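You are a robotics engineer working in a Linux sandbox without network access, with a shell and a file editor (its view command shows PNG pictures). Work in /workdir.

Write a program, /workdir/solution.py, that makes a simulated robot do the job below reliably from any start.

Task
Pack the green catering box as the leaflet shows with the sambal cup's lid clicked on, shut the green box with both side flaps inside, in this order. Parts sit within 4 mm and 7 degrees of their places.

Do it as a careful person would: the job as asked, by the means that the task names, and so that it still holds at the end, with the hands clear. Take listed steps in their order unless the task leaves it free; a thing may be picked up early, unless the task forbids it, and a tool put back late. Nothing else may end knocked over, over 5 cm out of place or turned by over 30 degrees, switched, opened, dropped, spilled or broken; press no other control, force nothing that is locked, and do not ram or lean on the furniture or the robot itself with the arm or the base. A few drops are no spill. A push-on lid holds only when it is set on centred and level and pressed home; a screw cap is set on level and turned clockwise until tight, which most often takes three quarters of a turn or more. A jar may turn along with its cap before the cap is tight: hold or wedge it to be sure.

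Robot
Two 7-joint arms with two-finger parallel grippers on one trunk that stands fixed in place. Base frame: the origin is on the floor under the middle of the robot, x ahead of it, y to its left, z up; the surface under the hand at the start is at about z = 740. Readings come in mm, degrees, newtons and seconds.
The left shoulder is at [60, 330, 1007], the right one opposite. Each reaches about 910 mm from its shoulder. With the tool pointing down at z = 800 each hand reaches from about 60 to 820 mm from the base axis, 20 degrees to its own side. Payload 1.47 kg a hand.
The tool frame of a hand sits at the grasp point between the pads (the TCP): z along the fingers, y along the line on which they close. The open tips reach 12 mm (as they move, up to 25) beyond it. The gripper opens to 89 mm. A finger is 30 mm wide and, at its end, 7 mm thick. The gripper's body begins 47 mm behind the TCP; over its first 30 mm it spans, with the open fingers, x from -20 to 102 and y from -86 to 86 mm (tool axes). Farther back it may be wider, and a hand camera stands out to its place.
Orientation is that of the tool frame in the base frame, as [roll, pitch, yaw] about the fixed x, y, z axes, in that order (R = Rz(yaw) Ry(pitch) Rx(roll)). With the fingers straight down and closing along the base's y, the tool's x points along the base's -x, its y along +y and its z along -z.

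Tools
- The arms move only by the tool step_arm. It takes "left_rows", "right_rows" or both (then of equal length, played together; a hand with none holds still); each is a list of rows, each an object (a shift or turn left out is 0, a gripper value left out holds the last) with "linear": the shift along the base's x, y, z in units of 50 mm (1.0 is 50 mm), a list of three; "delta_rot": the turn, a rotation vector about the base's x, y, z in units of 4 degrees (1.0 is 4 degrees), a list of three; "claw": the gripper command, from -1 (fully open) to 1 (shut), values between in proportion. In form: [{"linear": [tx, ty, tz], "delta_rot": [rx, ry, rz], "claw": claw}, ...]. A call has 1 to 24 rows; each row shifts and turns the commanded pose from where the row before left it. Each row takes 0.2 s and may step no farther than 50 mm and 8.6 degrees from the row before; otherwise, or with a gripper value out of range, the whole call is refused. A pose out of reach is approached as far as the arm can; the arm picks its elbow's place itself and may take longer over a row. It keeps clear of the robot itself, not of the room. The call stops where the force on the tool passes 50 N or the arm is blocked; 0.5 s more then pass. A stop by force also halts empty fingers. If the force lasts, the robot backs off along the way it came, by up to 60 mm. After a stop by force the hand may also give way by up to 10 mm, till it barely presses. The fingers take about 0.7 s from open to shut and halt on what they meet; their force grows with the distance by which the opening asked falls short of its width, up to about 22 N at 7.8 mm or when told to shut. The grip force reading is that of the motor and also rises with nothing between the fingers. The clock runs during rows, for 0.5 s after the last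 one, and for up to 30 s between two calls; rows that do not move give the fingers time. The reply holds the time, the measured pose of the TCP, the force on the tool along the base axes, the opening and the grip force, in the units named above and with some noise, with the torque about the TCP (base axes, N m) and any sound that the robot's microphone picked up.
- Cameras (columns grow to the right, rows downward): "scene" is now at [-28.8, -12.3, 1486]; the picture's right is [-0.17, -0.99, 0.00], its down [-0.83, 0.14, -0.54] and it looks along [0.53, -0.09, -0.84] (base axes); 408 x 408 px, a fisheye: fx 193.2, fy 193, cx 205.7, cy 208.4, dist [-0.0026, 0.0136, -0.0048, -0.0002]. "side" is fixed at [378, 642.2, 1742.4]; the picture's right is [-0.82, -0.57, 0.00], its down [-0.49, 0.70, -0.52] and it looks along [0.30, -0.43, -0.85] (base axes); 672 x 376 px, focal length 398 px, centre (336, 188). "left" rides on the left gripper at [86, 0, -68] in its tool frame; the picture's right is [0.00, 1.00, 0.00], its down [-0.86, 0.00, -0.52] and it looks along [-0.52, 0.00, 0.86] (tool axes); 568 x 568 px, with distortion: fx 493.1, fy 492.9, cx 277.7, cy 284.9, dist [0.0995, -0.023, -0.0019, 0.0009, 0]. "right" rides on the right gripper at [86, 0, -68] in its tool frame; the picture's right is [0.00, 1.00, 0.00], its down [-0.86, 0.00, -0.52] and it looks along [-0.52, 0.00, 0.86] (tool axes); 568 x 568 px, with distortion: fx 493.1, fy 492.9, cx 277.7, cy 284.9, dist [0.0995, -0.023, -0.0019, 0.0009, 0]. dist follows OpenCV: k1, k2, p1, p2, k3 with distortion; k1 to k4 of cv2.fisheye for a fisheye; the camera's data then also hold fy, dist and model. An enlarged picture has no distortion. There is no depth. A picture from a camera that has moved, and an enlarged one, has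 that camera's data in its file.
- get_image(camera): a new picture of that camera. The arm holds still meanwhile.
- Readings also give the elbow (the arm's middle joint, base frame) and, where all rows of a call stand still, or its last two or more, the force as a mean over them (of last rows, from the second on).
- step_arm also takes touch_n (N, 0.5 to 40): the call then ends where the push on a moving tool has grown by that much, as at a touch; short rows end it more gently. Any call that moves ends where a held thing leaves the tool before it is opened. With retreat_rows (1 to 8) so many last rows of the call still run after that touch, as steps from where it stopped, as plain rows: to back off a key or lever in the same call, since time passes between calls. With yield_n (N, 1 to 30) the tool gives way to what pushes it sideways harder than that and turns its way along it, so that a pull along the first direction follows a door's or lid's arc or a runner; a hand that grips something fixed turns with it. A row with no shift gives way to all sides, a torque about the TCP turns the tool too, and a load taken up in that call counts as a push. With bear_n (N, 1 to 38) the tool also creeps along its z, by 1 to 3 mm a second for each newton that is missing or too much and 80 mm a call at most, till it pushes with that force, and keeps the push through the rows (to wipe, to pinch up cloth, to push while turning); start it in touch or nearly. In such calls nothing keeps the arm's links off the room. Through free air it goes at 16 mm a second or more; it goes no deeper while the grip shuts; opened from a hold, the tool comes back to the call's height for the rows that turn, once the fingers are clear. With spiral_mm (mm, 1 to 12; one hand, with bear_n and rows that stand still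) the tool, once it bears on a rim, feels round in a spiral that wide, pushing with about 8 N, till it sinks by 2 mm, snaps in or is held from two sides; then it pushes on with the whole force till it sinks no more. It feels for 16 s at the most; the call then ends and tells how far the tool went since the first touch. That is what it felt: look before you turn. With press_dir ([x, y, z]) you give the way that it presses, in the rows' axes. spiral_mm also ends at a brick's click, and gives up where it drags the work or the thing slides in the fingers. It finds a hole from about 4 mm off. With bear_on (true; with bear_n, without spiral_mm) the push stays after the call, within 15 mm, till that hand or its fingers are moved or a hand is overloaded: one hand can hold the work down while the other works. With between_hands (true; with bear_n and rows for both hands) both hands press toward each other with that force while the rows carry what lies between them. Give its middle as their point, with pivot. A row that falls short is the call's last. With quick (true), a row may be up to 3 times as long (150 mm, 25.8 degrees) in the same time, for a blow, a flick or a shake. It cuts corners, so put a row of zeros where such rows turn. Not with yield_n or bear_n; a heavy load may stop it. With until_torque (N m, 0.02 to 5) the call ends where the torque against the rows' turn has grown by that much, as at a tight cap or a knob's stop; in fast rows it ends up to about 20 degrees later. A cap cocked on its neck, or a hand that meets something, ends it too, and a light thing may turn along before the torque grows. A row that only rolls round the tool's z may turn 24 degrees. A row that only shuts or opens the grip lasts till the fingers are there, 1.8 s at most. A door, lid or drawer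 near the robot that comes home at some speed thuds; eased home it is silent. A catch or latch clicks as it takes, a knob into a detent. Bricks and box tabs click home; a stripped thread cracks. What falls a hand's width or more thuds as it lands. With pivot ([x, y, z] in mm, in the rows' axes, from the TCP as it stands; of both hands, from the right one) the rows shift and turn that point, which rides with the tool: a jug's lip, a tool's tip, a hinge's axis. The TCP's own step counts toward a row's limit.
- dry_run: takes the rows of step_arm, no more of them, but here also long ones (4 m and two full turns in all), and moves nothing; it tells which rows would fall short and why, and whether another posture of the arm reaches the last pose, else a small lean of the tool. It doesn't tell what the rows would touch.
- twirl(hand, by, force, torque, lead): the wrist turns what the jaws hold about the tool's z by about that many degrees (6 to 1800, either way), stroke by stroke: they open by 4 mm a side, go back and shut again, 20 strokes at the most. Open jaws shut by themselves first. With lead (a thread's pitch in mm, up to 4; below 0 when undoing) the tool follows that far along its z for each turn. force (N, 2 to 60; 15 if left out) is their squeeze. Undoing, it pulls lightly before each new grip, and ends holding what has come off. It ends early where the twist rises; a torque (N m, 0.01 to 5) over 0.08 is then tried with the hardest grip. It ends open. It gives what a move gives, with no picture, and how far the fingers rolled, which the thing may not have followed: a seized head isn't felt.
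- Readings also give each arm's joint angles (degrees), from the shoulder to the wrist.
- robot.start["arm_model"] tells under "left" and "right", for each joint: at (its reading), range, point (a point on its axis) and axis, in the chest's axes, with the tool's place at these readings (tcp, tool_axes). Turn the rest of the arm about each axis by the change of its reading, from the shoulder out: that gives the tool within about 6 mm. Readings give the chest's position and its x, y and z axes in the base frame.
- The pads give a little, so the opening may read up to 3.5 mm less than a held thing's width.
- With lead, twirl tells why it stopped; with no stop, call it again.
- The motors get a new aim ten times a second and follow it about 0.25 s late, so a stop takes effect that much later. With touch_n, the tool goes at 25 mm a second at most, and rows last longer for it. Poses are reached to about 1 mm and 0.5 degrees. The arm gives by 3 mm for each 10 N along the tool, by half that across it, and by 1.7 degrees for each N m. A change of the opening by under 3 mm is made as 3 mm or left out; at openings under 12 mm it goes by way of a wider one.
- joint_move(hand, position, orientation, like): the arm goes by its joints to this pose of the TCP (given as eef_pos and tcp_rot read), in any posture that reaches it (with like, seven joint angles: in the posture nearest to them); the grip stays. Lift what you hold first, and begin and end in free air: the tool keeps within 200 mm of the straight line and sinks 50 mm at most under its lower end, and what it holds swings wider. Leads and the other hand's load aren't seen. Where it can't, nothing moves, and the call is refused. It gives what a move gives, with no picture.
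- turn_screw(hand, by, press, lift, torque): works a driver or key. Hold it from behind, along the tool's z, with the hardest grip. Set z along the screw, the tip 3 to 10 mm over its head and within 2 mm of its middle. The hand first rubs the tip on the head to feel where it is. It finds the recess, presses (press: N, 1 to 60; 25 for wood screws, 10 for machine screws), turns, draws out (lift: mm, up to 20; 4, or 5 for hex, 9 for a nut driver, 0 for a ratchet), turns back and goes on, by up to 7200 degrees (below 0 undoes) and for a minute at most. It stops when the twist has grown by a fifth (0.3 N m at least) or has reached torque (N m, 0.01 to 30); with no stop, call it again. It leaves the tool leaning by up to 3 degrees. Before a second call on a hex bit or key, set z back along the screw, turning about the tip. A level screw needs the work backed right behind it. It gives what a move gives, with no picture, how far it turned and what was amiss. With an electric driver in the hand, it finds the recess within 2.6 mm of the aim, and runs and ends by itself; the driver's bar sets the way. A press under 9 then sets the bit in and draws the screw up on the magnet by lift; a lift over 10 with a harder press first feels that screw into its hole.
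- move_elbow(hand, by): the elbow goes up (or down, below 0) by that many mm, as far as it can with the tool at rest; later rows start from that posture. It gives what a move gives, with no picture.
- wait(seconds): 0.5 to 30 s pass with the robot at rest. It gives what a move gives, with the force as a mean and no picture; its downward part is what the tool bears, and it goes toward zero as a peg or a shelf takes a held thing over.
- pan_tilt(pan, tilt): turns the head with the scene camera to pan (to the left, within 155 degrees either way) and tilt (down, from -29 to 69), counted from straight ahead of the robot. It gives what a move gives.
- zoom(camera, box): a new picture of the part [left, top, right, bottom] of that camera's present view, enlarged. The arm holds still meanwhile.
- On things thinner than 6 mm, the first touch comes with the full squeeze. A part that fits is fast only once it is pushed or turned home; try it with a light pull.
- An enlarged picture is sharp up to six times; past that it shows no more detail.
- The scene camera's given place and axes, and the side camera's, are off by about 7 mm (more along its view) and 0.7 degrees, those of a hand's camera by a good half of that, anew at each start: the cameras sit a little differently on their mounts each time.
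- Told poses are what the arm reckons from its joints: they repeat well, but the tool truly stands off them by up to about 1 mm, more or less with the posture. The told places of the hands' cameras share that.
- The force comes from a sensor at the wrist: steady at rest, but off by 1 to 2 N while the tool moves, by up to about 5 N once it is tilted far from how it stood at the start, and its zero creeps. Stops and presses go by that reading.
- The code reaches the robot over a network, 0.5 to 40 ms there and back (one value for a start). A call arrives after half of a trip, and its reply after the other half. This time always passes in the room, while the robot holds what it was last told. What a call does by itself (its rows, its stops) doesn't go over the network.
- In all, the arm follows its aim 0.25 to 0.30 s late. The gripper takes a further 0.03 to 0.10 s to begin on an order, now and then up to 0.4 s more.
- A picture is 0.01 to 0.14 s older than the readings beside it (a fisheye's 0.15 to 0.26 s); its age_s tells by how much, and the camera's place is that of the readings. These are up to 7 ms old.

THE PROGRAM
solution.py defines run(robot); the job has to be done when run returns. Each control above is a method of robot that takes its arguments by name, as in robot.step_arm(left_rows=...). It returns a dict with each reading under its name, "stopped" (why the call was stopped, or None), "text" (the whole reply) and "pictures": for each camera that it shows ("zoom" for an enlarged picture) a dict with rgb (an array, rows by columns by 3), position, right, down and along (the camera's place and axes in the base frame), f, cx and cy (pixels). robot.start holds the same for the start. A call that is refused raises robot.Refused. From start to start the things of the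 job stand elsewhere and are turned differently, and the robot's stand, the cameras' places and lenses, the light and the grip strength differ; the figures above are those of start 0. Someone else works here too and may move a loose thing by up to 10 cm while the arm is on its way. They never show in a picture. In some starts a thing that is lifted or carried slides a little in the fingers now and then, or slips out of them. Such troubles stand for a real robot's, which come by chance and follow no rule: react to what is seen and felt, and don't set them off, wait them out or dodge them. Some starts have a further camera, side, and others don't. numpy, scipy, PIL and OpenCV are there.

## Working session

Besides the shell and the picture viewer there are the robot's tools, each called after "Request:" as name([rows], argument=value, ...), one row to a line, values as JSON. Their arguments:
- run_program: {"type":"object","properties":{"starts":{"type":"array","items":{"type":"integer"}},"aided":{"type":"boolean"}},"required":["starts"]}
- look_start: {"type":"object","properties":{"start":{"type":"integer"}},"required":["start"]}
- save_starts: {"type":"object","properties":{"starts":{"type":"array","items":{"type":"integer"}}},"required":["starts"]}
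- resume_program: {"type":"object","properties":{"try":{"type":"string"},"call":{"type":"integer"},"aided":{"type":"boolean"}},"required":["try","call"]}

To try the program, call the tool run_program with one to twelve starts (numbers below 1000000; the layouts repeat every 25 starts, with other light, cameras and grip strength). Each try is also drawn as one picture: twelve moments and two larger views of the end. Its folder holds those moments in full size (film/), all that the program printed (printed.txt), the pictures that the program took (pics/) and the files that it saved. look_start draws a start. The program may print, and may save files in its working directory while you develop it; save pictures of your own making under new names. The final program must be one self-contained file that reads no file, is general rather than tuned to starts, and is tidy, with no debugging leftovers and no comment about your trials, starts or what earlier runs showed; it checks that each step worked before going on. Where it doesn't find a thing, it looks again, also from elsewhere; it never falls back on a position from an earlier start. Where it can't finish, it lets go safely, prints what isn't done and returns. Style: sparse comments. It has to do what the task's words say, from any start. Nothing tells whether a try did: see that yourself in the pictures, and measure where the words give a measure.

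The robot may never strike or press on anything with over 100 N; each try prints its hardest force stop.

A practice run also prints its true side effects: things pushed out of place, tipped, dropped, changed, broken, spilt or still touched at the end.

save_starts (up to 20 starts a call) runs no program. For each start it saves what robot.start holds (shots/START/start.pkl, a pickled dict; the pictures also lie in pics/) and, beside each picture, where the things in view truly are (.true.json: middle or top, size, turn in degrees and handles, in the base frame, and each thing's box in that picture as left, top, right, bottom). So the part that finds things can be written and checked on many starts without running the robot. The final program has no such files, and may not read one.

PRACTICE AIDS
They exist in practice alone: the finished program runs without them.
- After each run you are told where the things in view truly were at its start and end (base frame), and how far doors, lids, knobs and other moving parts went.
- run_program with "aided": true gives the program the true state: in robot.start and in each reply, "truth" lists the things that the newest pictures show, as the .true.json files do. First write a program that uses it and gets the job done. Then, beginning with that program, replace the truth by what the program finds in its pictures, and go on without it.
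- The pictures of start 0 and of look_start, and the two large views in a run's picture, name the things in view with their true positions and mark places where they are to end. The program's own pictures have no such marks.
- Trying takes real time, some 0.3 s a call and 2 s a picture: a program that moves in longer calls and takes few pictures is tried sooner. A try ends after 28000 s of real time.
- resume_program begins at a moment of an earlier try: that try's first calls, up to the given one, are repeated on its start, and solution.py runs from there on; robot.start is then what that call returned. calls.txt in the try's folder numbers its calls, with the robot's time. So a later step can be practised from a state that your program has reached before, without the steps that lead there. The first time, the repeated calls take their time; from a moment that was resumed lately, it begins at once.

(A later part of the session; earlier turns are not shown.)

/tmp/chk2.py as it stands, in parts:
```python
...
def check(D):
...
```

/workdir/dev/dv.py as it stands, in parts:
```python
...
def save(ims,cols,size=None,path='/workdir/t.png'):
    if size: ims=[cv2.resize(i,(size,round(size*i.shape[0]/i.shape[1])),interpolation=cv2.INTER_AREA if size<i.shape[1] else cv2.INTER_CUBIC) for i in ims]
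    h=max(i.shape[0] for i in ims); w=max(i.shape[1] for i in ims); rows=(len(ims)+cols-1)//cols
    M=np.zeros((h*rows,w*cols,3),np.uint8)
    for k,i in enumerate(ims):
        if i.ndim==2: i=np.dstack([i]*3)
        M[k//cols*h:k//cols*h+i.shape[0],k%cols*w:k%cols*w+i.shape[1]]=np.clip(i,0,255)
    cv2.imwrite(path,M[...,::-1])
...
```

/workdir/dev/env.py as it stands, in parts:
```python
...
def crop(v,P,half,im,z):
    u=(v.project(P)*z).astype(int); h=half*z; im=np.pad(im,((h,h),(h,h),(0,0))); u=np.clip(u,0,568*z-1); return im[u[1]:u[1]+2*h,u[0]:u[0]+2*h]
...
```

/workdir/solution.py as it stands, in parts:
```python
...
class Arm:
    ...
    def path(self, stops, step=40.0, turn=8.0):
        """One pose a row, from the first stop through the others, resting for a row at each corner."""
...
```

Request:
run_program(starts=[180,181,182,183,184,185,186,187,188,189,190,192])

```text
start 180: the program ran to its end; ended at 965 s after 618 calls; force stops 0; side effects: none; picture: runs/081_start180/film.png
truly, at the start (base frame, mm): green catering box middle [720.0, 20.0, 769.0], turned 70.0 degrees; divided liner middle [444.0, 131.0, 753.0], turned -143.0 degrees; paper rice parcel middle [728.0, 373.0, 764.0], turned -89.0 degrees; baby cucumber middle [706.0, -190.0, 756.0], turned -10.0 degrees; fried drumstick middle [731.0, 263.0, 760.0], turned -81.0 degrees; sambal cup middle [645.0, -468.0, 755.0], turned -64.0 degrees; fried tofu middle [706.0, -255.0, 758.0], turned -95.0 degrees; fried tempeh middle [706.0, -318.0, 760.0], turned -86.0 degrees; sambal cup lid middle [470.0, -226.0, 745.0], turned -62.0 degrees; lid side flap middle [599.0, -67.0, 856.0], turned to -0.0 degrees (shut 101.0, open 0.0); box lid middle [639.0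, 49.0, 865.0], turned to -8.1 degrees (shut 97.0, open 0.0); lid side flap middle [682.0, 164.0, 856.0], turned to -0.0 degrees (shut 101.0, open 0.0)
truly, at the end (base frame, mm): green catering box middle [435.0, 1.0, 769.0], turned -89.0 degrees; divided liner middle [434.0, 1.0, 754.0], turned -89.0 degrees; paper rice parcel middle [452.0, 57.0, 763.0], turned 92.0 degrees; baby cucumber middle [394.0, 55.0, 756.0], turned 90.0 degrees; fried drumstick middle [470.0, -29.0, 760.0], turned -88.0 degrees; sambal cup middle [410.0, 1.0, 758.0], turned 81.0 degrees; fried tofu middle [410.0, -42.0, 758.0], turned -86.0 degrees; fried tempeh middle [409.0, -72.0, 759.0], turned -88.0 degrees; sambal cup lid middle [410.0, 1.0, 772.0], turned -62.0 degrees; lid side flap middle [442.0, 100.0, 775.0], turned to 96.9 degrees (shut 101.0, open 0.0); lid side flap middle [445.0, -97.0, 775.0], turned to 96.9 degrees (shut 101.0, open 0.0)
truly, parts that move: lid side flap turns from 101 (shut) to 0 (open) degrees: -0 at the start, -0 to -0 on the way, -0 at the end; box lid turns from 97 (shut) to 0 (open) degrees: -8.1 at the start, -10.4 to 98 on the way, 98 at the end; lid side flap turns from 101 (shut) to 0 (open) degrees: -0 at the start, -0 to -0 on the way, -0 at the end; lid side flap turns from 101 (shut) to 0 (open) degrees: -0 at the start, -0 to -0 on the way, -0 at the end; lid side flap turns from 101 (shut) to 0 (open) degrees: -0 at the start, -0 to -0 on the way, -0 at the end; lid side flap turns from 101 (shut) to 0 (open) degrees: -0 at the start, -0 to -0 on the way, -0 at the end; lid side flap turns from 101 (shut) to 0 (open) degrees: -0 at the start, -0 to -0 on the way, -0 at the end; lid side flap turns from 101 (shut) to 0 (open) degrees: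 -0 at the start, -0 to -0 on the way, -0 at the end
Trying again: the liner slipped out of the fingers
The box is packed and shut.

start 181: the program ran to its end; ended at 834 s after 540 calls; force stops 0; side effects: none; picture: runs/081_start181/film.png
truly, at the start (base frame, mm): green catering box middle [519.0, -57.0, 769.0], turned 148.0 degrees; divided liner middle [445.0, 223.0, 753.0], turned 88.0 degrees; paper rice parcel middle [723.0, 285.0, 764.0], turned -113.0 degrees; baby cucumber middle [673.0, -334.0, 756.0], turned -16.0 degrees; fried drumstick middle [681.0, 184.0, 760.0], turned -105.0 degrees; sambal cup middle [523.0, -250.0, 755.0], turned -126.0 degrees; fried tofu middle [666.0, -398.0, 758.0], turned -101.0 degrees; fried tempeh middle [660.0, -461.0, 760.0], turned -92.0 degrees; sambal cup lid middle [710.0, -141.0, 745.0], turned 2.0 degrees; box lid middle [473.0, -130.0, 865.0], turned to -8.1 degrees (shut 97.0, open 0.0); lid side flap middle [370.0, -63.0, 856.0], turned to -0.0 degrees (shut 101.0, open 0.0); lid side flap middle [578.0, -194.0, 856.0], turned to -0.0 degrees (shut 101.0, open 0.0); shallow steel dish middle [698.0, 225.0, 746.0], turned -113.0 degrees
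truly, at the end (base frame, mm): green catering box middle [467.0, -2.0, 769.0], turned -90.0 degrees; divided liner middle [467.0, -2.0, 754.0], turned -90.0 degrees; paper rice parcel middle [485.0, 55.0, 763.0], turned 91.0 degrees; baby cucumber middle [424.0, 54.0, 756.0], turned 89.0 degrees; fried drumstick middle [500.0, -34.0, 760.0], turned -90.0 degrees; fried tofu middle [442.0, -44.0, 758.0], turned -90.0 degrees; fried tempeh middle [441.0, -76.0, 759.0], turned -91.0 degrees; sambal cup lid middle [441.0, -2.0, 772.0], turned 30.0 degrees; lid side flap middle [475.0, -101.0, 775.0], turned to 96.9 degrees (shut 101.0, open 0.0); lid side flap middle [476.0, 97.0, 775.0], turned to 96.9 degrees (shut 101.0, open 0.0)
truly, parts that move: box lid turns from 97 (shut) to 0 (open) degrees: -8.1 at the start, -10.3 to 98 on the way, 98 at the end; lid side flap turns from 101 (shut) to 0 (open) degrees: -0 at the start, -0 to -0 on the way, -0 at the end; lid side flap turns from 101 (shut) to 0 (open) degrees: -0 at the start, -0 to -0 on the way, -0 at the end; lid side flap turns from 101 (shut) to 0 (open) degrees: -0 at the start, -0 to -0 on the way, -0 at the end; lid side flap turns from 101 (shut) to 0 (open) degrees: -0 at the start, -0 to -0 on the way, -0 at the end; lid side flap turns from 101 (shut) to 0 (open) degrees: -0 at the start, -0 to -0 on the way, -0 at the end; lid side flap turns from 101 (shut) to 0 (open) degrees: -0 at the start, -0 to -0 on the way, -0 at the end; lid side flap turns from 101 (shut) to 0 (open) degrees: -0 at the start, -0 to -0 on the way, -0 at the end
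The box is packed and shut.

start 182: the program ran to its end; ended at 1024 s after 662 calls; force stops 0; side effects: none; picture: runs/081_start182/film.png
truly, at the start (base frame, mm): green catering box middle [572.0, 22.0, 769.0], turned -91.0 degrees; divided liner middle [423.0, 340.0, 753.0], turned -163.0 degrees; paper rice parcel middle [718.0, 375.0, 764.0], turned -89.0 degrees; baby cucumber middle [787.0, -109.0, 756.0], turned -25.0 degrees; fried drumstick middle [719.0, 265.0, 760.0], turned -81.0 degrees; sambal cup middle [488.0, -226.0, 755.0], turned -159.0 degrees; fried tofu middle [771.0, -172.0, 758.0], turned -110.0 degrees; fried tempeh middle [754.0, -233.0, 760.0], turned -101.0 degrees; sambal cup lid middle [581.0, -344.0, 745.0], turned 122.0 degrees; lid side flap middle [658.0, 143.0, 856.0], turned to -0.0 degrees (shut 101.0, open 0.0); box lid middle [658.0, 20.0, 865.0], turned to -8.1 degrees (shut 97.0, open 0.0); lid side flap middle [654.0, -103.0, 856.0], turned to -0.0 degrees (shut 101.0, open 0.0); shallow steel dish middle [719.0, 310.0, 746.0], turned -89.0 degrees
truly, at the end (base frame, mm): green catering box middle [434.0, -2.0, 769.0], turned -90.0 degrees; divided liner middle [434.0, -2.0, 754.0], turned -91.0 degrees; paper rice parcel middle [452.0, 54.0, 763.0], turned 90.0 degrees; baby cucumber middle [393.0, 55.0, 756.0], turned 86.0 degrees; fried drumstick middle [468.0, -33.0, 760.0], turned -89.0 degrees; sambal cup middle [408.0, -3.0, 758.0], turned -73.0 degrees; fried tofu middle [408.0, -44.0, 758.0], turned 90.0 degrees; fried tempeh middle [408.0, -75.0, 759.0], turned -90.0 degrees; sambal cup lid middle [408.0, -3.0, 772.0], turned -118.0 degrees; lid side flap middle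 [442.0, -101.0, 775.0], turned to 96.9 degrees (shut 101.0, open 0.0); lid side flap middle [443.0, 97.0, 775.0], turned to 96.9 degrees (shut 101.0, open 0.0)
truly, parts that move: lid side flap turns from 101 (shut) to 0 (open) degrees: -0 at the start, -0 to -0 on the way, -0 at the end; box lid turns from 97 (shut) to 0 (open) degrees: -8.1 at the start, -10.8 to 98 on the way, 98 at the end; lid side flap turns from 101 (shut) to 0 (open) degrees: -0 at the start, -0 to -0 on the way, -0 at the end; lid side flap turns from 101 (shut) to 0 (open) degrees: -0 at the start, -0 to -0 on the way, -0 at the end; lid side flap turns from 101 (shut) to 0 (open) degrees: -0 at the start, -0 to -0 on the way, -0 at the end; lid side flap turns from 101 (shut) to 0 (open) degrees: -0 at the start, -0 to -0 on the way, -0 at the end; lid side flap turns from 101 (shut) to 0 (open) degrees: -0 at the start, -0 to -0 on the way, -0 at the end; lid side flap turns from 101 (shut) to 0 (open) degrees: -0 at the start, -0 to -0 on the way, -0 at the end
Trying again: the rice is not where it was
The box is packed and shut.

start 183: the program ran to its end; ended at 838 s after 539 calls; force stops 0; side effects: none; picture: runs/081_start183/film.png
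truly, at the start (base frame, mm): green catering box middle [566.0, -8.0, 769.0], turned 174.0 degrees; divided liner middle [543.0, 246.0, 753.0], turned 154.0 degrees; paper rice parcel middle [749.0, 313.0, 764.0], turned -92.0 degrees; baby cucumber middle [772.0, -201.0, 756.0], turned -5.0 degrees; fried drumstick middle [745.0, 203.0, 760.0], turned -84.0 degrees; sambal cup middle [546.0, -393.0, 755.0], turned -9.0 degrees; fried tofu middle [777.0, -266.0, 758.0], turned -90.0 degrees; fried tempeh middle [782.0, -329.0, 760.0], turned -81.0 degrees; sambal cup lid middle [843.0, -90.0, 745.0], turned 128.0 degrees; lid side flap middle [435.0, -79.0, 856.0], turned to -0.0 degrees (shut 101.0, open 0.0); box lid middle [557.0, -94.0, 865.0], turned to -8.1 degrees (shut 97.0, open 0.0); lid side flap middle [680.0, -104.0, 856.0], turned to -0.0 degrees (shut 101.0, open 0.0)
truly, at the end (base frame, mm): green catering box middle [433.0, -36.0, 769.0], turned -90.0 degrees; divided liner middle [434.0, -37.0, 754.0], turned -90.0 degrees; paper rice parcel middle [452.0, 21.0, 763.0], turned -89.0 degrees; baby cucumber middle [392.0, 20.0, 756.0], turned -89.0 degrees; fried drumstick middle [469.0, -66.0, 760.0], turned -90.0 degrees; fried tofu middle [410.0, -79.0, 758.0], turned 91.0 degrees; fried tempeh middle [410.0, -109.0, 759.0], turned 91.0 degrees; sambal cup lid middle [409.0, -36.0, 772.0], turned -172.0 degrees; lid side flap middle [442.0, -135.0, 775.0], turned to 96.9 degrees (shut 101.0, open 0.0)
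truly, parts that move: lid side flap turns from 101 (shut) to 0 (open) degrees: -0 at the start, -0 to -0 on the way, -0 at the end; box lid turns from 97 (shut) to 0 (open) degrees: -8.1 at the start, -11 to 98 on the way, 98 at the end; lid side flap turns from 101 (shut) to 0 (open) degrees: -0 at the start, -0 to -0 on the way, -0 at the end; lid side flap turns from 101 (shut) to 0 (open) degrees: -0 at the start, -0 to 96.9 on the way, 96.9 at the end; lid side flap turns from 101 (shut) to 0 (open) degrees: -0 at the start, -0 to -0 on the way, -0 at the end; lid side flap turns from 101 (shut) to 0 (open) degrees: -0 at the start, -0 to -0 on the way, -0 at the end; lid side flap turns from 101 (shut) to 0 (open) degrees: -0 at the start, -0 to -0 on the way, -0 at the end; lid side flap turns from 101 (shut) to 0 (open) degrees: -0 at the start, -0 to -0 on the way, -0 at the end
The box is packed and shut.

start 184: the program ran to its end; ended at 812 s after 523 calls; force stops 0; side effects: none; picture: runs/081_start184/film.png
truly, at the start (base frame, mm): green catering box middle [513.0, -25.0, 769.0], turned 26.0 degrees; divided liner middle [457.0, 224.0, 753.0], turned -152.0 degrees; paper rice parcel middle [727.0, 370.0, 764.0], turned -88.0 degrees; baby cucumber middle [654.0, -207.0, 756.0], turned -13.0 degrees; fried drumstick middle [731.0, 260.0, 760.0], turned -80.0 degrees; sambal cup middle [769.0, -41.0, 755.0], turned 76.0 degrees; fried tofu middle [651.0, -272.0, 758.0], turned -98.0 degrees; fried tempeh middle [648.0, -335.0, 760.0], turned -89.0 degrees; sambal cup lid middle [471.0, -265.0, 745.0], turned 83.0 degrees; box lid middle [475.0, 53.0, 865.0], turned to -8.1 degrees (shut 97.0, open 0.0); lid side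 flap middle [587.0, 104.0, 856.0], turned to -0.0 degrees (shut 101.0, open 0.0)
truly, at the end (base frame, mm): green catering box middle [432.0, -34.0, 769.0], turned -90.0 degrees; divided liner middle [431.0, -34.0, 754.0], turned -90.0 degrees; paper rice parcel middle [450.0, 22.0, 763.0], turned 90.0 degrees; baby cucumber middle [389.0, 21.0, 756.0], turned 91.0 degrees; fried drumstick middle [466.0, -64.0, 760.0], turned -89.0 degrees; sambal cup middle [406.0, -34.0, 758.0], turned -16.0 degrees; fried tofu middle [407.0, -77.0, 758.0], turned -88.0 degrees; fried tempeh middle [407.0, -106.0, 759.0], turned -89.0 degrees; sambal cup lid middle [406.0, -34.0, 772.0], turned 112.0 degrees; lid side flap middle [441.0, -133.0, 775.0], turned to 96.9 degrees (shut 101.0, open 0.0)
truly, parts that move: box lid turns from 97 (shut) to 0 (open) degrees: -8.1 at the start, -10.5 to 98 on the way, 98 at the end; lid side flap turns from 101 (shut) to 0 (open) degrees: -0 at the start, -0.1 to 96.9 on the way, 96.9 at the end; lid side flap turns from 101 (shut) to 0 (open) degrees: -0 at the start, -0 to -0 on the way, -0 at the end; lid side flap turns from 101 (shut) to 0 (open) degrees: -0 at the start, -0 to -0 on the way, -0 at the end; lid side flap turns from 101 (shut) to 0 (open) degrees: -0 at the start, -0 to -0 on the way, -0 at the end; lid side flap turns from 101 (shut) to 0 (open) degrees: -0 at the start, -0 to -0 on the way, -0 at the end; lid side flap turns from 101 (shut) to 0 (open) degrees: -0 at the start, -0 to -0 on the way, -0 at the end; lid side flap turns from 101 (shut) to 0 (open) degrees: -0 at the start, -0 to -0 on the way, -0 at the end
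The box is packed and shut.

start 185: the program ran to its end; ended at 1011 s after 650 calls; force stops 0; side effects: none; picture: runs/081_start185/film.png
truly, at the start (base frame, mm): green catering box middle [661.0, -78.0, 769.0], turned 95.0 degrees; divided liner middle [422.0, -104.0, 753.0], turned 33.0 degrees; paper rice parcel middle [618.0, 313.0, 764.0], turned -62.0 degrees; baby cucumber middle [694.0, -317.0, 756.0], turned 9.0 degrees; fried drumstick middle [669.0, 216.0, 760.0], turned -54.0 degrees; sambal cup middle [500.0, -404.0, 755.0], turned -94.0 degrees; fried tofu middle [715.0, -379.0, 758.0], turned -76.0 degrees; fried tempeh middle [735.0, -438.0, 760.0], turned -67.0 degrees; sambal cup lid middle [522.0, -243.0, 745.0], turned -11.0 degrees; lid side flap middle [567.0, 37.0, 856.0], turned to -0.0 degrees (shut 101.0, open 0.0); box lid middle [575.0, -85.0, 865.0], turned to -8.1 degrees (shut 97.0, open 0.0); shallow steel dish middle [648.0, 256.0, 746.0], turned -62.0 degrees; lid side flap middle [588.0, -207.0, 856.0], turned to -0.0 degrees (shut 101.0, open 0.0)
truly, at the end (base frame, mm): green catering box middle [434.0, 0.0, 769.0], turned -88.0 degrees; divided liner middle [433.0, -1.0, 754.0], turned -89.0 degrees; paper rice parcel middle [451.0, 58.0, 763.0], turned 92.0 degrees; baby cucumber middle [392.0, 55.0, 756.0], turned 91.0 degrees; fried drumstick middle [469.0, -30.0, 760.0], turned -88.0 degrees; sambal cup middle [409.0, -1.0, 758.0], turned 69.0 degrees; fried tofu middle [410.0, -42.0, 758.0], turned -88.0 degrees; fried tempeh middle [409.0, -73.0, 759.0], turned 90.0 degrees; sambal cup lid middle [409.0, -1.0, 772.0], turned 61.0 degrees; lid side flap middle [446.0, -99.0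, 775.0], turned to 96.9 degrees (shut 101.0, open 0.0); lid side flap middle [440.0, 99.0, 775.0], turned to 96.9 degrees (shut 101.0, open 0.0)
truly, parts that move: lid side flap turns from 101 (shut) to 0 (open) degrees: -0 at the start, -0 to -0 on the way, -0 at the end; box lid turns from 97 (shut) to 0 (open) degrees: -8.1 at the start, -11.3 to 98 on the way, 98 at the end; lid side flap turns from 101 (shut) to 0 (open) degrees: -0 at the start, -0 to -0 on the way, -0 at the end; lid side flap turns from 101 (shut) to 0 (open) degrees: -0 at the start, -0 to -0 on the way, -0 at the end; lid side flap turns from 101 (shut) to 0 (open) degrees: -0 at the start, -0 to -0 on the way, -0 at the end; lid side flap turns from 101 (shut) to 0 (open) degrees: -0 at the start, -0 to -0 on the way, -0 at the end; lid side flap turns from 101 (shut) to 0 (open) degrees: -0 at the start, -0 to -0 on the way, -0 at the end; lid side flap turns from 101 (shut) to 0 (open) degrees: -0 at the start, -0 to -0 on the way, -0 at the end
Trying again: the cap slipped out of the fingers
The box is packed and shut.

start 186: the program ran to its end; ended at 1168 s after 685 calls; force stops 0; side effects: none; picture: runs/081_start186/film.png
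truly, at the start (base frame, mm): green catering box middle [560.0, 6.0, 769.0], turned -16.0 degrees; divided liner middle [484.0, 232.0, 753.0], turned -105.0 degrees; paper rice parcel middle [735.0, 320.0, 764.0], turned -81.0 degrees; baby cucumber middle [769.0, -221.0, 756.0], turned -5.0 degrees; fried drumstick middle [752.0, 211.0, 760.0], turned -73.0 degrees; sambal cup middle [452.0, -209.0, 755.0], turned 15.0 degrees; fried tofu middle [775.0, -286.0, 758.0], turned -90.0 degrees; fried tempeh middle [780.0, -349.0, 760.0], turned -81.0 degrees; sambal cup lid middle [774.0, -19.0, 745.0], turned -177.0 degrees; lid side flap middle [465.0, 121.0, 856.0], turned to -0.0 degrees (shut 101.0, open 0.0); box lid middle [584.0, 89.0, 865.0], turned to -8.1 degrees (shut 97.0, open 0.0); lid side flap middle [701.0, 53.0, 856.0], turned to -0.0 degrees (shut 101.0, open 0.0); shallow steel dish middle [745.0, 256.0, 746.0], turned -81.0 degrees
truly, at the end (base frame, mm): green catering box middle [468.0, 0.0, 769.0], turned -106.0 degrees; divided liner middle [468.0, 1.0, 754.0], turned -107.0 degrees; paper rice parcel middle [500.0, 49.0, 763.0], turned 74.0 degrees; baby cucumber middle [444.0, 65.0, 756.0], turned -106.0 degrees; fried drumstick middle [492.0, -40.0, 760.0], turned -106.0 degrees; sambal cup middle [443.0, 7.0, 758.0], turned 117.0 degrees; fried tofu middle [431.0, -33.0, 758.0], turned 74.0 degrees; fried tempeh middle [422.0, -62.0, 759.0], turned -105.0 degrees; sambal cup lid middle [443.0, 7.0, 772.0], turned 48.0 degrees; lid side flap middle [449.0, -98.0, 775.0], turned to 96.9 degrees (shut 101.0, open 0.0)
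truly, parts that move: lid side flap turns from 101 (shut) to 0 (open) degrees: -0 at the start, -0 to -0 on the way, -0 at the end; box lid turns from 97 (shut) to 0 (open) degrees: -8.1 at the start, -10.4 to 98 on the way, 98 at the end; lid side flap turns from 101 (shut) to 0 (open) degrees: -0 at the start, -0 to -0 on the way, -0 at the end; lid side flap turns from 101 (shut) to 0 (open) degrees: -0 at the start, -0 to 96.9 on the way, 96.9 at the end; lid side flap turns from 101 (shut) to 0 (open) degrees: -0 at the start, -0 to -0 on the way, -0 at the end; lid side flap turns from 101 (shut) to 0 (open) degrees: -0 at the start, -0 to -0 on the way, -0 at the end; lid side flap turns from 101 (shut) to 0 (open) degrees: -0 at the start, -0 to -0 on the way, -0 at the end; lid side flap turns from 101 (shut) to 0 (open) degrees: -0 at the start, -0 to -0 on the way, -0 at the end
The box is packed and shut.

start 187: the program ran to its end; ended at 865 s after 552 calls; force stops 0; side effects: none; picture: runs/081_start187/film.png
truly, at the start (base frame, mm): green catering box middle [618.0, -30.0, 769.0], turned 84.0 degrees; divided liner middle [477.0, 332.0, 753.0], turned 107.0 degrees; paper rice parcel middle [733.0, 331.0, 764.0], turned -87.0 degrees; baby cucumber middle [770.0, -251.0, 756.0], turned 6.0 degrees; fried drumstick middle [739.0, 221.0, 760.0], turned -79.0 degrees; sambal cup middle [461.0, -219.0, 755.0], turned 50.0 degrees; fried tofu middle [788.0, -313.0, 758.0], turned -79.0 degrees; fried tempeh middle [806.0, -374.0, 760.0], turned -70.0 degrees; sambal cup lid middle [595.0, -367.0, 745.0], turned -163.0 degrees; lid side flap middle [548.0, 101.0, 856.0], turned to -0.0 degrees (shut 101.0, open 0.0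); box lid middle [532.0, -21.0, 865.0], turned to -8.1 degrees (shut 97.0, open 0.0); lid side flap middle [521.0, -143.0, 856.0], turned to -0.0 degrees (shut 101.0, open 0.0); shallow steel dish middle [737.0, 266.0, 746.0], turned -87.0 degrees
truly, at the end (base frame, mm): green catering box middle [434.0, -2.0, 769.0], turned -90.0 degrees; divided liner middle [434.0, -3.0, 754.0], turned -90.0 degrees; paper rice parcel middle [454.0, 54.0, 763.0], turned 90.0 degrees; baby cucumber middle [394.0, 54.0, 756.0], turned 89.0 degrees; fried drumstick middle [468.0, -33.0, 760.0], turned -88.0 degrees; fried tofu middle [410.0, -44.0, 758.0], turned -90.0 degrees; fried tempeh middle [408.0, -76.0, 759.0], turned -89.0 degrees; sambal cup lid middle [409.0, -2.0, 772.0], turned -52.0 degrees; lid side flap middle [442.0, -101.0, 775.0], turned to 96.9 degrees (shut 101.0, open 0.0); lid side flap middle [444.0, 97.0, 775.0], turned to 96.9 degrees (shut 101.0, open 0.0)
truly, parts that move: lid side flap turns from 101 (shut) to 0 (open) degrees: -0 at the start, -0 to -0 on the way, -0 at the end; box lid turns from 97 (shut) to 0 (open) degrees: -8.1 at the start, -11.2 to 98 on the way, 98 at the end; lid side flap turns from 101 (shut) to 0 (open) degrees: -0 at the start, -0 to -0 on the way, -0 at the end; lid side flap turns from 101 (shut) to 0 (open) degrees: -0 at the start, -0 to -0 on the way, -0 at the end; lid side flap turns from 101 (shut) to 0 (open) degrees: -0 at the start, -0 to -0 on the way, -0 at the end; lid side flap turns from 101 (shut) to 0 (open) degrees: -0 at the start, -0 to -0 on the way, -0 at the end; lid side flap turns from 101 (shut) to 0 (open) degrees: -0 at the start, -0 to -0 on the way, -0 at the end; lid side flap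 turns from 101 (shut) to 0 (open) degrees: -0 at the start, -0 to -0 on the way, -0 at the end
The box is packed and shut.

start 188: the program ran to its end; ended at 950 s after 612 calls; force stops 0; side effects: none; picture: runs/081_start188/film.png
truly, at the start (base frame, mm): green catering box middle [449.0, 11.0, 769.0], turned -10.0 degrees; divided liner middle [460.0, 241.0, 753.0], turned -102.0 degrees; paper rice parcel middle [690.0, 282.0, 764.0], turned -103.0 degrees; baby cucumber middle [608.0, -199.0, 756.0], turned 18.0 degrees; fried drumstick middle [666.0, 175.0, 760.0], turned -95.0 degrees; sambal cup middle [463.0, -155.0, 755.0], turned -16.0 degrees; fried tofu middle [638.0, -257.0, 758.0], turned -67.0 degrees; fried tempeh middle [667.0, -313.0, 760.0], turned -58.0 degrees; sambal cup lid middle [833.0, -93.0, 745.0], turned 7.0 degrees; box lid middle [463.0, 96.0, 865.0], turned to -8.1 degrees (shut 97.0, open 0.0); lid side flap middle [342.0, 115.0, 856.0], turned to -0.0 degrees (shut 101.0, open 0.0); lid side flap middle [584.0, 74.0, 856.0], turned to -0.0 degrees (shut 101.0, open 0.0); shallow steel dish middle [638.0, -257.0, 746.0], turned -62.0 degrees; shallow steel dish middle [676.0, 219.0, 746.0], turned -103.0 degrees
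truly, at the end (base frame, mm): green catering box middle [431.0, 34.0, 769.0], turned -75.0 degrees; divided liner middle [431.0, 32.0, 754.0], turned -75.0 degrees; paper rice parcel middle [435.0, 92.0, 763.0], turned 105.0 degrees; fried drumstick middle [472.0, 12.0, 760.0], turned -74.0 degrees; sambal cup middle [408.0, 27.0, 758.0], turned 126.0 degrees; fried tofu middle [418.0, -15.0, 758.0], turned -74.0 degrees; fried tempeh middle [425.0, -45.0, 759.0], turned -73.0 degrees; sambal cup lid middle [408.0, 27.0, 772.0], turned 83.0 degrees; lid side flap middle [414.0, 131.0, 775.0], turned to 96.9 degrees (shut 101.0, open 0.0)
truly, parts that move: box lid turns from 97 (shut) to 0 (open) degrees: -8.1 at the start, -10.7 to 98 on the way, 98 at the end; lid side flap turns from 101 (shut) to 0 (open) degrees: -0 at the start, -0 to -0 on the way, -0 at the end; lid side flap turns from 101 (shut) to 0 (open) degrees: -0 at the start, -0 to -0 on the way, -0 at the end; lid side flap turns from 101 (shut) to 0 (open) degrees: -0 at the start, -0 to -0 on the way, -0 at the end; lid side flap turns from 101 (shut) to 0 (open) degrees: -0 at the start, -0 to -0 on the way, -0 at the end; lid side flap turns from 101 (shut) to 0 (open) degrees: -0 at the start, -0 to -0 on the way, -0 at the end; lid side flap turns from 101 (shut) to 0 (open) degrees: -0 at the start, -0 to -0 on the way, -0 at the end; lid side flap turns from 101 (shut) to 0 (open) degrees: -0 at the start, -0 to -0 on the way, -0 at the end
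Trying again: the liner is not where it was
Trying again: the right hand has no free way
The box is packed and shut.

start 189: the program ran to its end; ended at 1000 s after 636 calls; force stops 0; side effects: none; picture: runs/081_start189/film.png
truly, at the start (base frame, mm): green catering box middle [585.0, -90.0, 769.0], turned 122.0 degrees; divided liner middle [439.0, 261.0, 753.0], turned -87.0 degrees; paper rice parcel middle [707.0, 258.0, 764.0], turned -92.0 degrees; baby cucumber middle [870.0, -221.0, 756.0], turned -42.0 degrees; fried drumstick middle [703.0, 148.0, 760.0], turned -84.0 degrees; sambal cup middle [606.0, -360.0, 755.0], turned 69.0 degrees; fried tofu middle [835.0, -276.0, 758.0], turned -127.0 degrees; fried tempeh middle [802.0, -330.0, 760.0], turned -118.0 degrees; sambal cup lid middle [431.0, -312.0, 745.0], turned 150.0 degrees; lid side flap middle [578.0, -239.0, 856.0], turned to -0.0 degrees (shut 101.0, open 0.0); box lid middle [512.0, -136.0, 865.0], turned to -8.1 degrees (shut 97.0, open 0.0); lid side flap middle [449.0, -30.0, 856.0], turned to -0.0 degrees (shut 101.0, open 0.0); shallow steel dish middle [705.0, 193.0, 746.0], turned -92.0 degrees; shallow steel dish middle [835.0, -276.0, 746.0], turned -122.0 degrees
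truly, at the end (base frame, mm): green catering box middle [431.0, -35.0, 769.0], turned -90.0 degrees; divided liner middle [431.0, -35.0, 754.0], turned -90.0 degrees; paper rice parcel middle [448.0, 21.0, 763.0], turned 90.0 degrees; baby cucumber middle [390.0, 21.0, 756.0], turned -91.0 degrees; fried drumstick middle [465.0, -67.0, 760.0], turned -89.0 degrees; fried tofu middle [405.0, -77.0, 758.0], turned 91.0 degrees; fried tempeh middle [406.0, -107.0, 759.0], turned -88.0 degrees; sambal cup lid middle [405.0, -36.0, 772.0], turned -120.0 degrees; lid side flap middle [440.0, -134.0, 775.0], turned to 96.9 degrees (shut 101.0, open 0.0)
truly, parts that move: lid side flap turns from 101 (shut) to 0 (open) degrees: -0 at the start, -0 to -0 on the way, -0 at the end; box lid turns from 97 (shut) to 0 (open) degrees: -8.1 at the start, -11 to 98 on the way, 98 at the end; lid side flap turns from 101 (shut) to 0 (open) degrees: -0 at the start, -0 to -0 on the way, -0 at the end; lid side flap turns from 101 (shut) to 0 (open) degrees: -0 at the start, -0 to -0 on the way, -0 at the end; lid side flap turns from 101 (shut) to 0 (open) degrees: -0 at the start, -0 to -0 on the way, -0 at the end; lid side flap turns from 101 (shut) to 0 (open) degrees: -0 at the start, -0 to -0 on the way, -0 at the end; lid side flap turns from 101 (shut) to 0 (open) degrees: -0 at the start, -0 to -0 on the way, -0 at the end; lid side flap turns from 101 (shut) to 0 (open) degrees: -0 at the start, -0 to -0 on the way, -0 at the end
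Trying again: the cucumber slipped out of the fingers
The box is packed and shut.

start 190: the program ran to its end; ended at 857 s after 536 calls; force stops 0; side effects: none; picture: runs/081_start190/film.png
truly, at the start (base frame, mm): green catering box middle [494.0, -37.0, 769.0], turned -119.0 degrees; divided liner middle [518.0, 256.0, 753.0], turned 32.0 degrees; paper rice parcel middle [730.0, 399.0, 764.0], turned -87.0 degrees; baby cucumber middle [820.0, -64.0, 756.0], turned 10.0 degrees; fried drumstick middle [736.0, 289.0, 760.0], turned -79.0 degrees; sambal cup middle [368.0, -259.0, 755.0], turned 60.0 degrees; fried tofu middle [843.0, -125.0, 758.0], turned -75.0 degrees; fried tempeh middle [865.0, -184.0, 760.0], turned -66.0 degrees; sambal cup lid middle [503.0, -385.0, 745.0], turned 175.0 degrees; lid side flap middle [509.0, -186.0, 856.0], turned to -0.0 degrees (shut 101.0, open 0.0); box lid middle [570.0, -79.0, 865.0], turned to -8.1 degrees (shut 97.0, open 0.0); lid side flap middle [627.0, 29.0, 856.0], turned to -0.0 degrees (shut 101.0, open 0.0)
truly, at the end (base frame, mm): green catering box middle [430.0, 1.0, 769.0], turned -105.0 degrees; divided liner middle [429.0, 2.0, 754.0], turned -106.0 degrees; paper rice parcel middle [463.0, 51.0, 763.0], turned 75.0 degrees; baby cucumber middle [403.0, 66.0, 756.0], turned -104.0 degrees; fried drumstick middle [455.0, -37.0, 760.0], turned -105.0 degrees; sambal cup middle [407.0, 8.0, 758.0], turned 103.0 degrees; fried tofu middle [395.0, -32.0, 758.0], turned -104.0 degrees; fried tempeh middle [387.0, -61.0, 759.0], turned -104.0 degrees; sambal cup lid middle [407.0, 8.0, 772.0], turned -117.0 degrees; lid side flap middle [413.0, -97.0, 775.0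], turned to 96.9 degrees (shut 101.0, open 0.0)
truly, parts that move: lid side flap turns from 101 (shut) to 0 (open) degrees: -0 at the start, -0 to -0 on the way, -0 at the end; box lid turns from 97 (shut) to 0 (open) degrees: -8.1 at the start, -11.2 to 98 on the way, 98 at the end; lid side flap turns from 101 (shut) to 0 (open) degrees: -0 at the start, -0 to -0 on the way, -0 at the end; lid side flap turns from 101 (shut) to 0 (open) degrees: -0 at the start, -0 to 96.9 on the way, 96.9 at the end; lid side flap turns from 101 (shut) to 0 (open) degrees: -0 at the start, -0 to -0 on the way, -0 at the end; lid side flap turns from 101 (shut) to 0 (open) degrees: -0 at the start, -0 to -0 on the way, -0 at the end; lid side flap turns from 101 (shut) to 0 (open) degrees: -0 at the start, -0 to -0 on the way, -0 at the end; lid side flap turns from 101 (shut) to 0 (open) degrees: -0 at the start, -0 to -0 on the way, -0 at the end
The box is packed and shut.

start 192: the program ran to its end; ended at 836 s after 537 calls; force stops 0; side effects: none; picture: runs/081_start192/film.png
truly, at the start (base frame, mm): green catering box middle [392.0, -38.0, 769.0], turned 171.0 degrees; divided liner middle [424.0, 204.0, 753.0], turned -125.0 degrees; paper rice parcel middle [705.0, 269.0, 764.0], turned -103.0 degrees; baby cucumber middle [707.0, -245.0, 756.0], turned 28.0 degrees; fried drumstick middle [681.0, 162.0, 760.0], turned -95.0 degrees; sambal cup middle [654.0, -86.0, 755.0], turned -58.0 degrees; fried tofu middle [747.0, -296.0, 758.0], turned -57.0 degrees; fried tempeh middle [785.0, -345.0, 760.0], turned -48.0 degrees; sambal cup lid middle [506.0, -320.0, 745.0], turned -144.0 degrees; box lid middle [378.0, -123.0, 865.0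], turned to -8.1 degrees (shut 97.0, open 0.0); lid side flap middle [500.0, -141.0, 856.0], turned to -0.0 degrees (shut 101.0, open 0.0); lid side flap middle [257.0, -101.0, 856.0], turned to -0.0 degrees (shut 101.0, open 0.0); shallow steel dish middle [690.0, 206.0, 746.0], turned -103.0 degrees
truly, at the end (base frame, mm): green catering box middle [432.0, -34.0, 769.0], turned -90.0 degrees; divided liner middle [430.0, -35.0, 754.0], turned -90.0 degrees; paper rice parcel middle [450.0, 21.0, 763.0], turned 90.0 degrees; baby cucumber middle [390.0, 21.0, 756.0], turned -91.0 degrees; fried drumstick middle [466.0, -65.0, 760.0], turned -89.0 degrees; sambal cup middle [406.0, -36.0, 758.0], turned 61.0 degrees; fried tofu middle [407.0, -78.0, 758.0], turned -89.0 degrees; fried tempeh middle [406.0, -108.0, 759.0], turned 91.0 degrees; sambal cup lid middle [406.0, -36.0, 772.0], turned -177.0 degrees; lid side flap middle [442.0, -133.0, 775.0], turned to 96.9 degrees (shut 101.0, open 0.0)
truly, parts that move: box lid turns from 97 (shut) to 0 (open) degrees: -8.1 at the start, -11.1 to 98 on the way, 98 at the end; lid side flap turns from 101 (shut) to 0 (open) degrees: -0 at the start, -0 to -0 on the way, -0 at the end; lid side flap turns from 101 (shut) to 0 (open) degrees: -0 at the start, -0 to -0 on the way, -0 at the end; lid side flap turns from 101 (shut) to 0 (open) degrees: -0 at the start, -0 to 96.9 on the way, 96.9 at the end; lid side flap turns from 101 (shut) to 0 (open) degrees: -0 at the start, -0 to -0 on the way, -0 at the end; lid side flap turns from 101 (shut) to 0 (open) degrees: -0 at the start, -0 to -0 on the way, -0 at the end; lid side flap turns from 101 (shut) to 0 (open) degrees: -0 at the start, -0 to -0 on the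 way, -0 at the end; lid side flap turns from 101 (shut) to 0 (open) degrees: -0 at the start, -0 to -0 on the way, -0 at the end
The box is packed and shut.
```

```bash
cd /workdir; cmp solution.py solution_081.py && echo same; cat > /tmp/m81.py <<'E'
import sys
sys.path.insert(0,'/tmp')
from chk2 import check
check({180:((435,1,-89),(434,1,-89),(452,57,92),(394,55,90),(470,-29,-88),(410,1),(410,-42,-86),(409,-72,-88)),
181:((467,-2,-90),(467,-2,-90),(485,55,91),(424,54,89),(500,-34,-90),(441,-2),(442,-44,-90),(441,-76,-91)),
182:((434,-2,-90),(434,-2,-91),(452,54,90),(393,55,86),(468,-33,-89),(408,-3),(408,-44,90),(408,-75,-90)),
183:((433,-36,-90),(434,-37,-90),(452,21,-89),(392,20,-89),(469,-66,-90),(409,-36),(410,-79,91),(410,-109,91)),
184:((432,-34,-90),(431,-34,-90),(450,22,90),(389,21,91),(466,-64,-89),(406,-34),(407,-77,-88),(407,-106,-89)),
185:((434,0,-88),(433,-1,-89),(451,58,92),(392,55,91),(469,-30,-88),(409,-1),(410,-42,-88),(409,-73,90)),
186:((468,0,-106),(468,1,-107),(500,49,74),(444,65,-106),(492,-40,-106),(443,7),(431,-33,74),(422,-62,-105)),
187:((434,-2,-90),(434,-3,-90),(454,54,90),(394,54,89),(468,-33,-88),(409,-2),(410,-44,-90),(408,-76,-89)),
188:((431,34,-75),(431,32,-75),(435,92,105),None,(472,12,-74),(408,27),(418,-15,-74),(425,-45,-73)),
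189:((431,-35,-90),(431,-35,-90),(448,21,90),(390,21,-91),(465,-67,-89),(405,-36),(405,-77,91),(406,-107,-88)),
190:((430,1,-105),(429,2,-106),(463,51,75),(403,66,-104),(455,-37,-105),(407,8),(395,-32,-104),(387,-61,-104)),
192:((432,-34,-90),(430,-35,-90),(450,21,90),(390,21,-91),(466,-65,-89),(406,-36),(407,-78,-89),(406,-108,91))})
E
python3 /tmp/m81.py; cat /tmp/chk2.py
python3 - <<'E'
from PIL import Image, ImageDraw
ns=[180,181,182,183,184,185,186,187,188,189,190,192]
M=Image.new('RGB',(1600,1200))
for i,n in enumerate(ns):
    im=Image.open(f'/workdir/runs/081_start{n}/film.png').convert('RGB').crop((760,600,1160,1000))
    ImageDraw.Draw(im).text((5,5),str(n),fill=(255,0,0))
    M.paste(im,((i%4)*400,(i//4)*400))
M.save('/tmp/mont81.png')
E
ls runs/081_start188/pics | tail -30
```

```text
same
180 | box: worst temp 2.3 mm, turn 3 | liner: worst drum 2.0 mm, turn 3 | not listed: | []
181 | box: worst cuc 2.2 mm, turn 1 | liner: worst cuc 2.2 mm, turn 1 | not listed: | []
182 | box: worst cup 1.6 mm, turn 4 | liner: worst cup 1.8 mm, turn 3 | not listed: | []
183 | box: worst drum 2.7 mm, turn 1 | liner: worst drum 2.4 mm, turn 1 | not listed: | []
184 | box: worst cuc 2.3 mm, turn 2 | liner: worst drum 1.7 mm, turn 2 | not listed: | []
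185 | box: worst temp 2.6 mm, turn 2 | liner: worst rice 3.2 mm, turn 1 | not listed: | []
186 | box: worst temp 2.2 mm, turn 1 | liner: worst drum 1.9 mm, turn 2 | not listed: | []
187 | box: worst rice 2.3 mm, turn 2 | liner: worst rice 2.6 mm, turn 2 | not listed: | []
188 | box: worst temp 2.3 mm, turn 2 | liner: worst rice 2.0 mm, turn 2 | not listed: | ['cuc']
189 | box: worst cup 1.6 mm, turn 2 | liner: worst cup 1.6 mm, turn 2 | not listed: | []
190 | box: worst cuc 2.1 mm, turn 1 | liner: worst drum 2.3 mm, turn 2 | not listed: | []
192 | box: worst liner 2.2 mm, turn 1 | liner: worst drum 2.7 mm, turn 1 | not listed: | []
import numpy as np,sys
P=dict(liner=(0,0),rice=(-55.8,17.7),cuc=(-55.6,-40.8),drum=(30.9,33.5),cup=(0.4,-24.5),tofu=(42.4,-25),temp=(72.8,-25))
def check(D):
  for s,v in D.items():
    out=[]
    for ref in (0,1):
        b=v[ref]; a=np.radians(b[2]); R=np.array([[np.cos(a),np.sin(a)],[-np.sin(a),np.cos(a)]])
        e={n:(np.linalg.norm(R@(np.array(t[:2])-b[:2])-p), abs((t[2]-b[2]+90)%180-90) if len(t)>2 else 0) for (n,p),t in zip(P.items(),v[1:]) if t}
        w=max(e,key=lambda n:e[n][0]); out.append(f"{'box liner'.split()[ref]}: worst {w} {e[w][0]:.1f} mm, turn {max(x[1] for x in e.values()):.0f}")
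    print(s,*out,'not listed:',[n for n,t in zip(P,v[1:]) if not t],sep=' | ')
595_right.json
595_right.png
617_left.json
617_left.png
619_left.json
619_left.png
621_left.json
621_left.png
625_right.json
625_right.png
627_right.json
627_right.png
629_right.json
629_right.png
633_left.json
633_left.png
636_right.json
636_right.png
649_left.json
649_left.png
651_left.json
651_left.png
653_left.json
653_left.png
657_right.json
657_right.png
659_right.json
659_right.png
661_right.json
661_right.png
```

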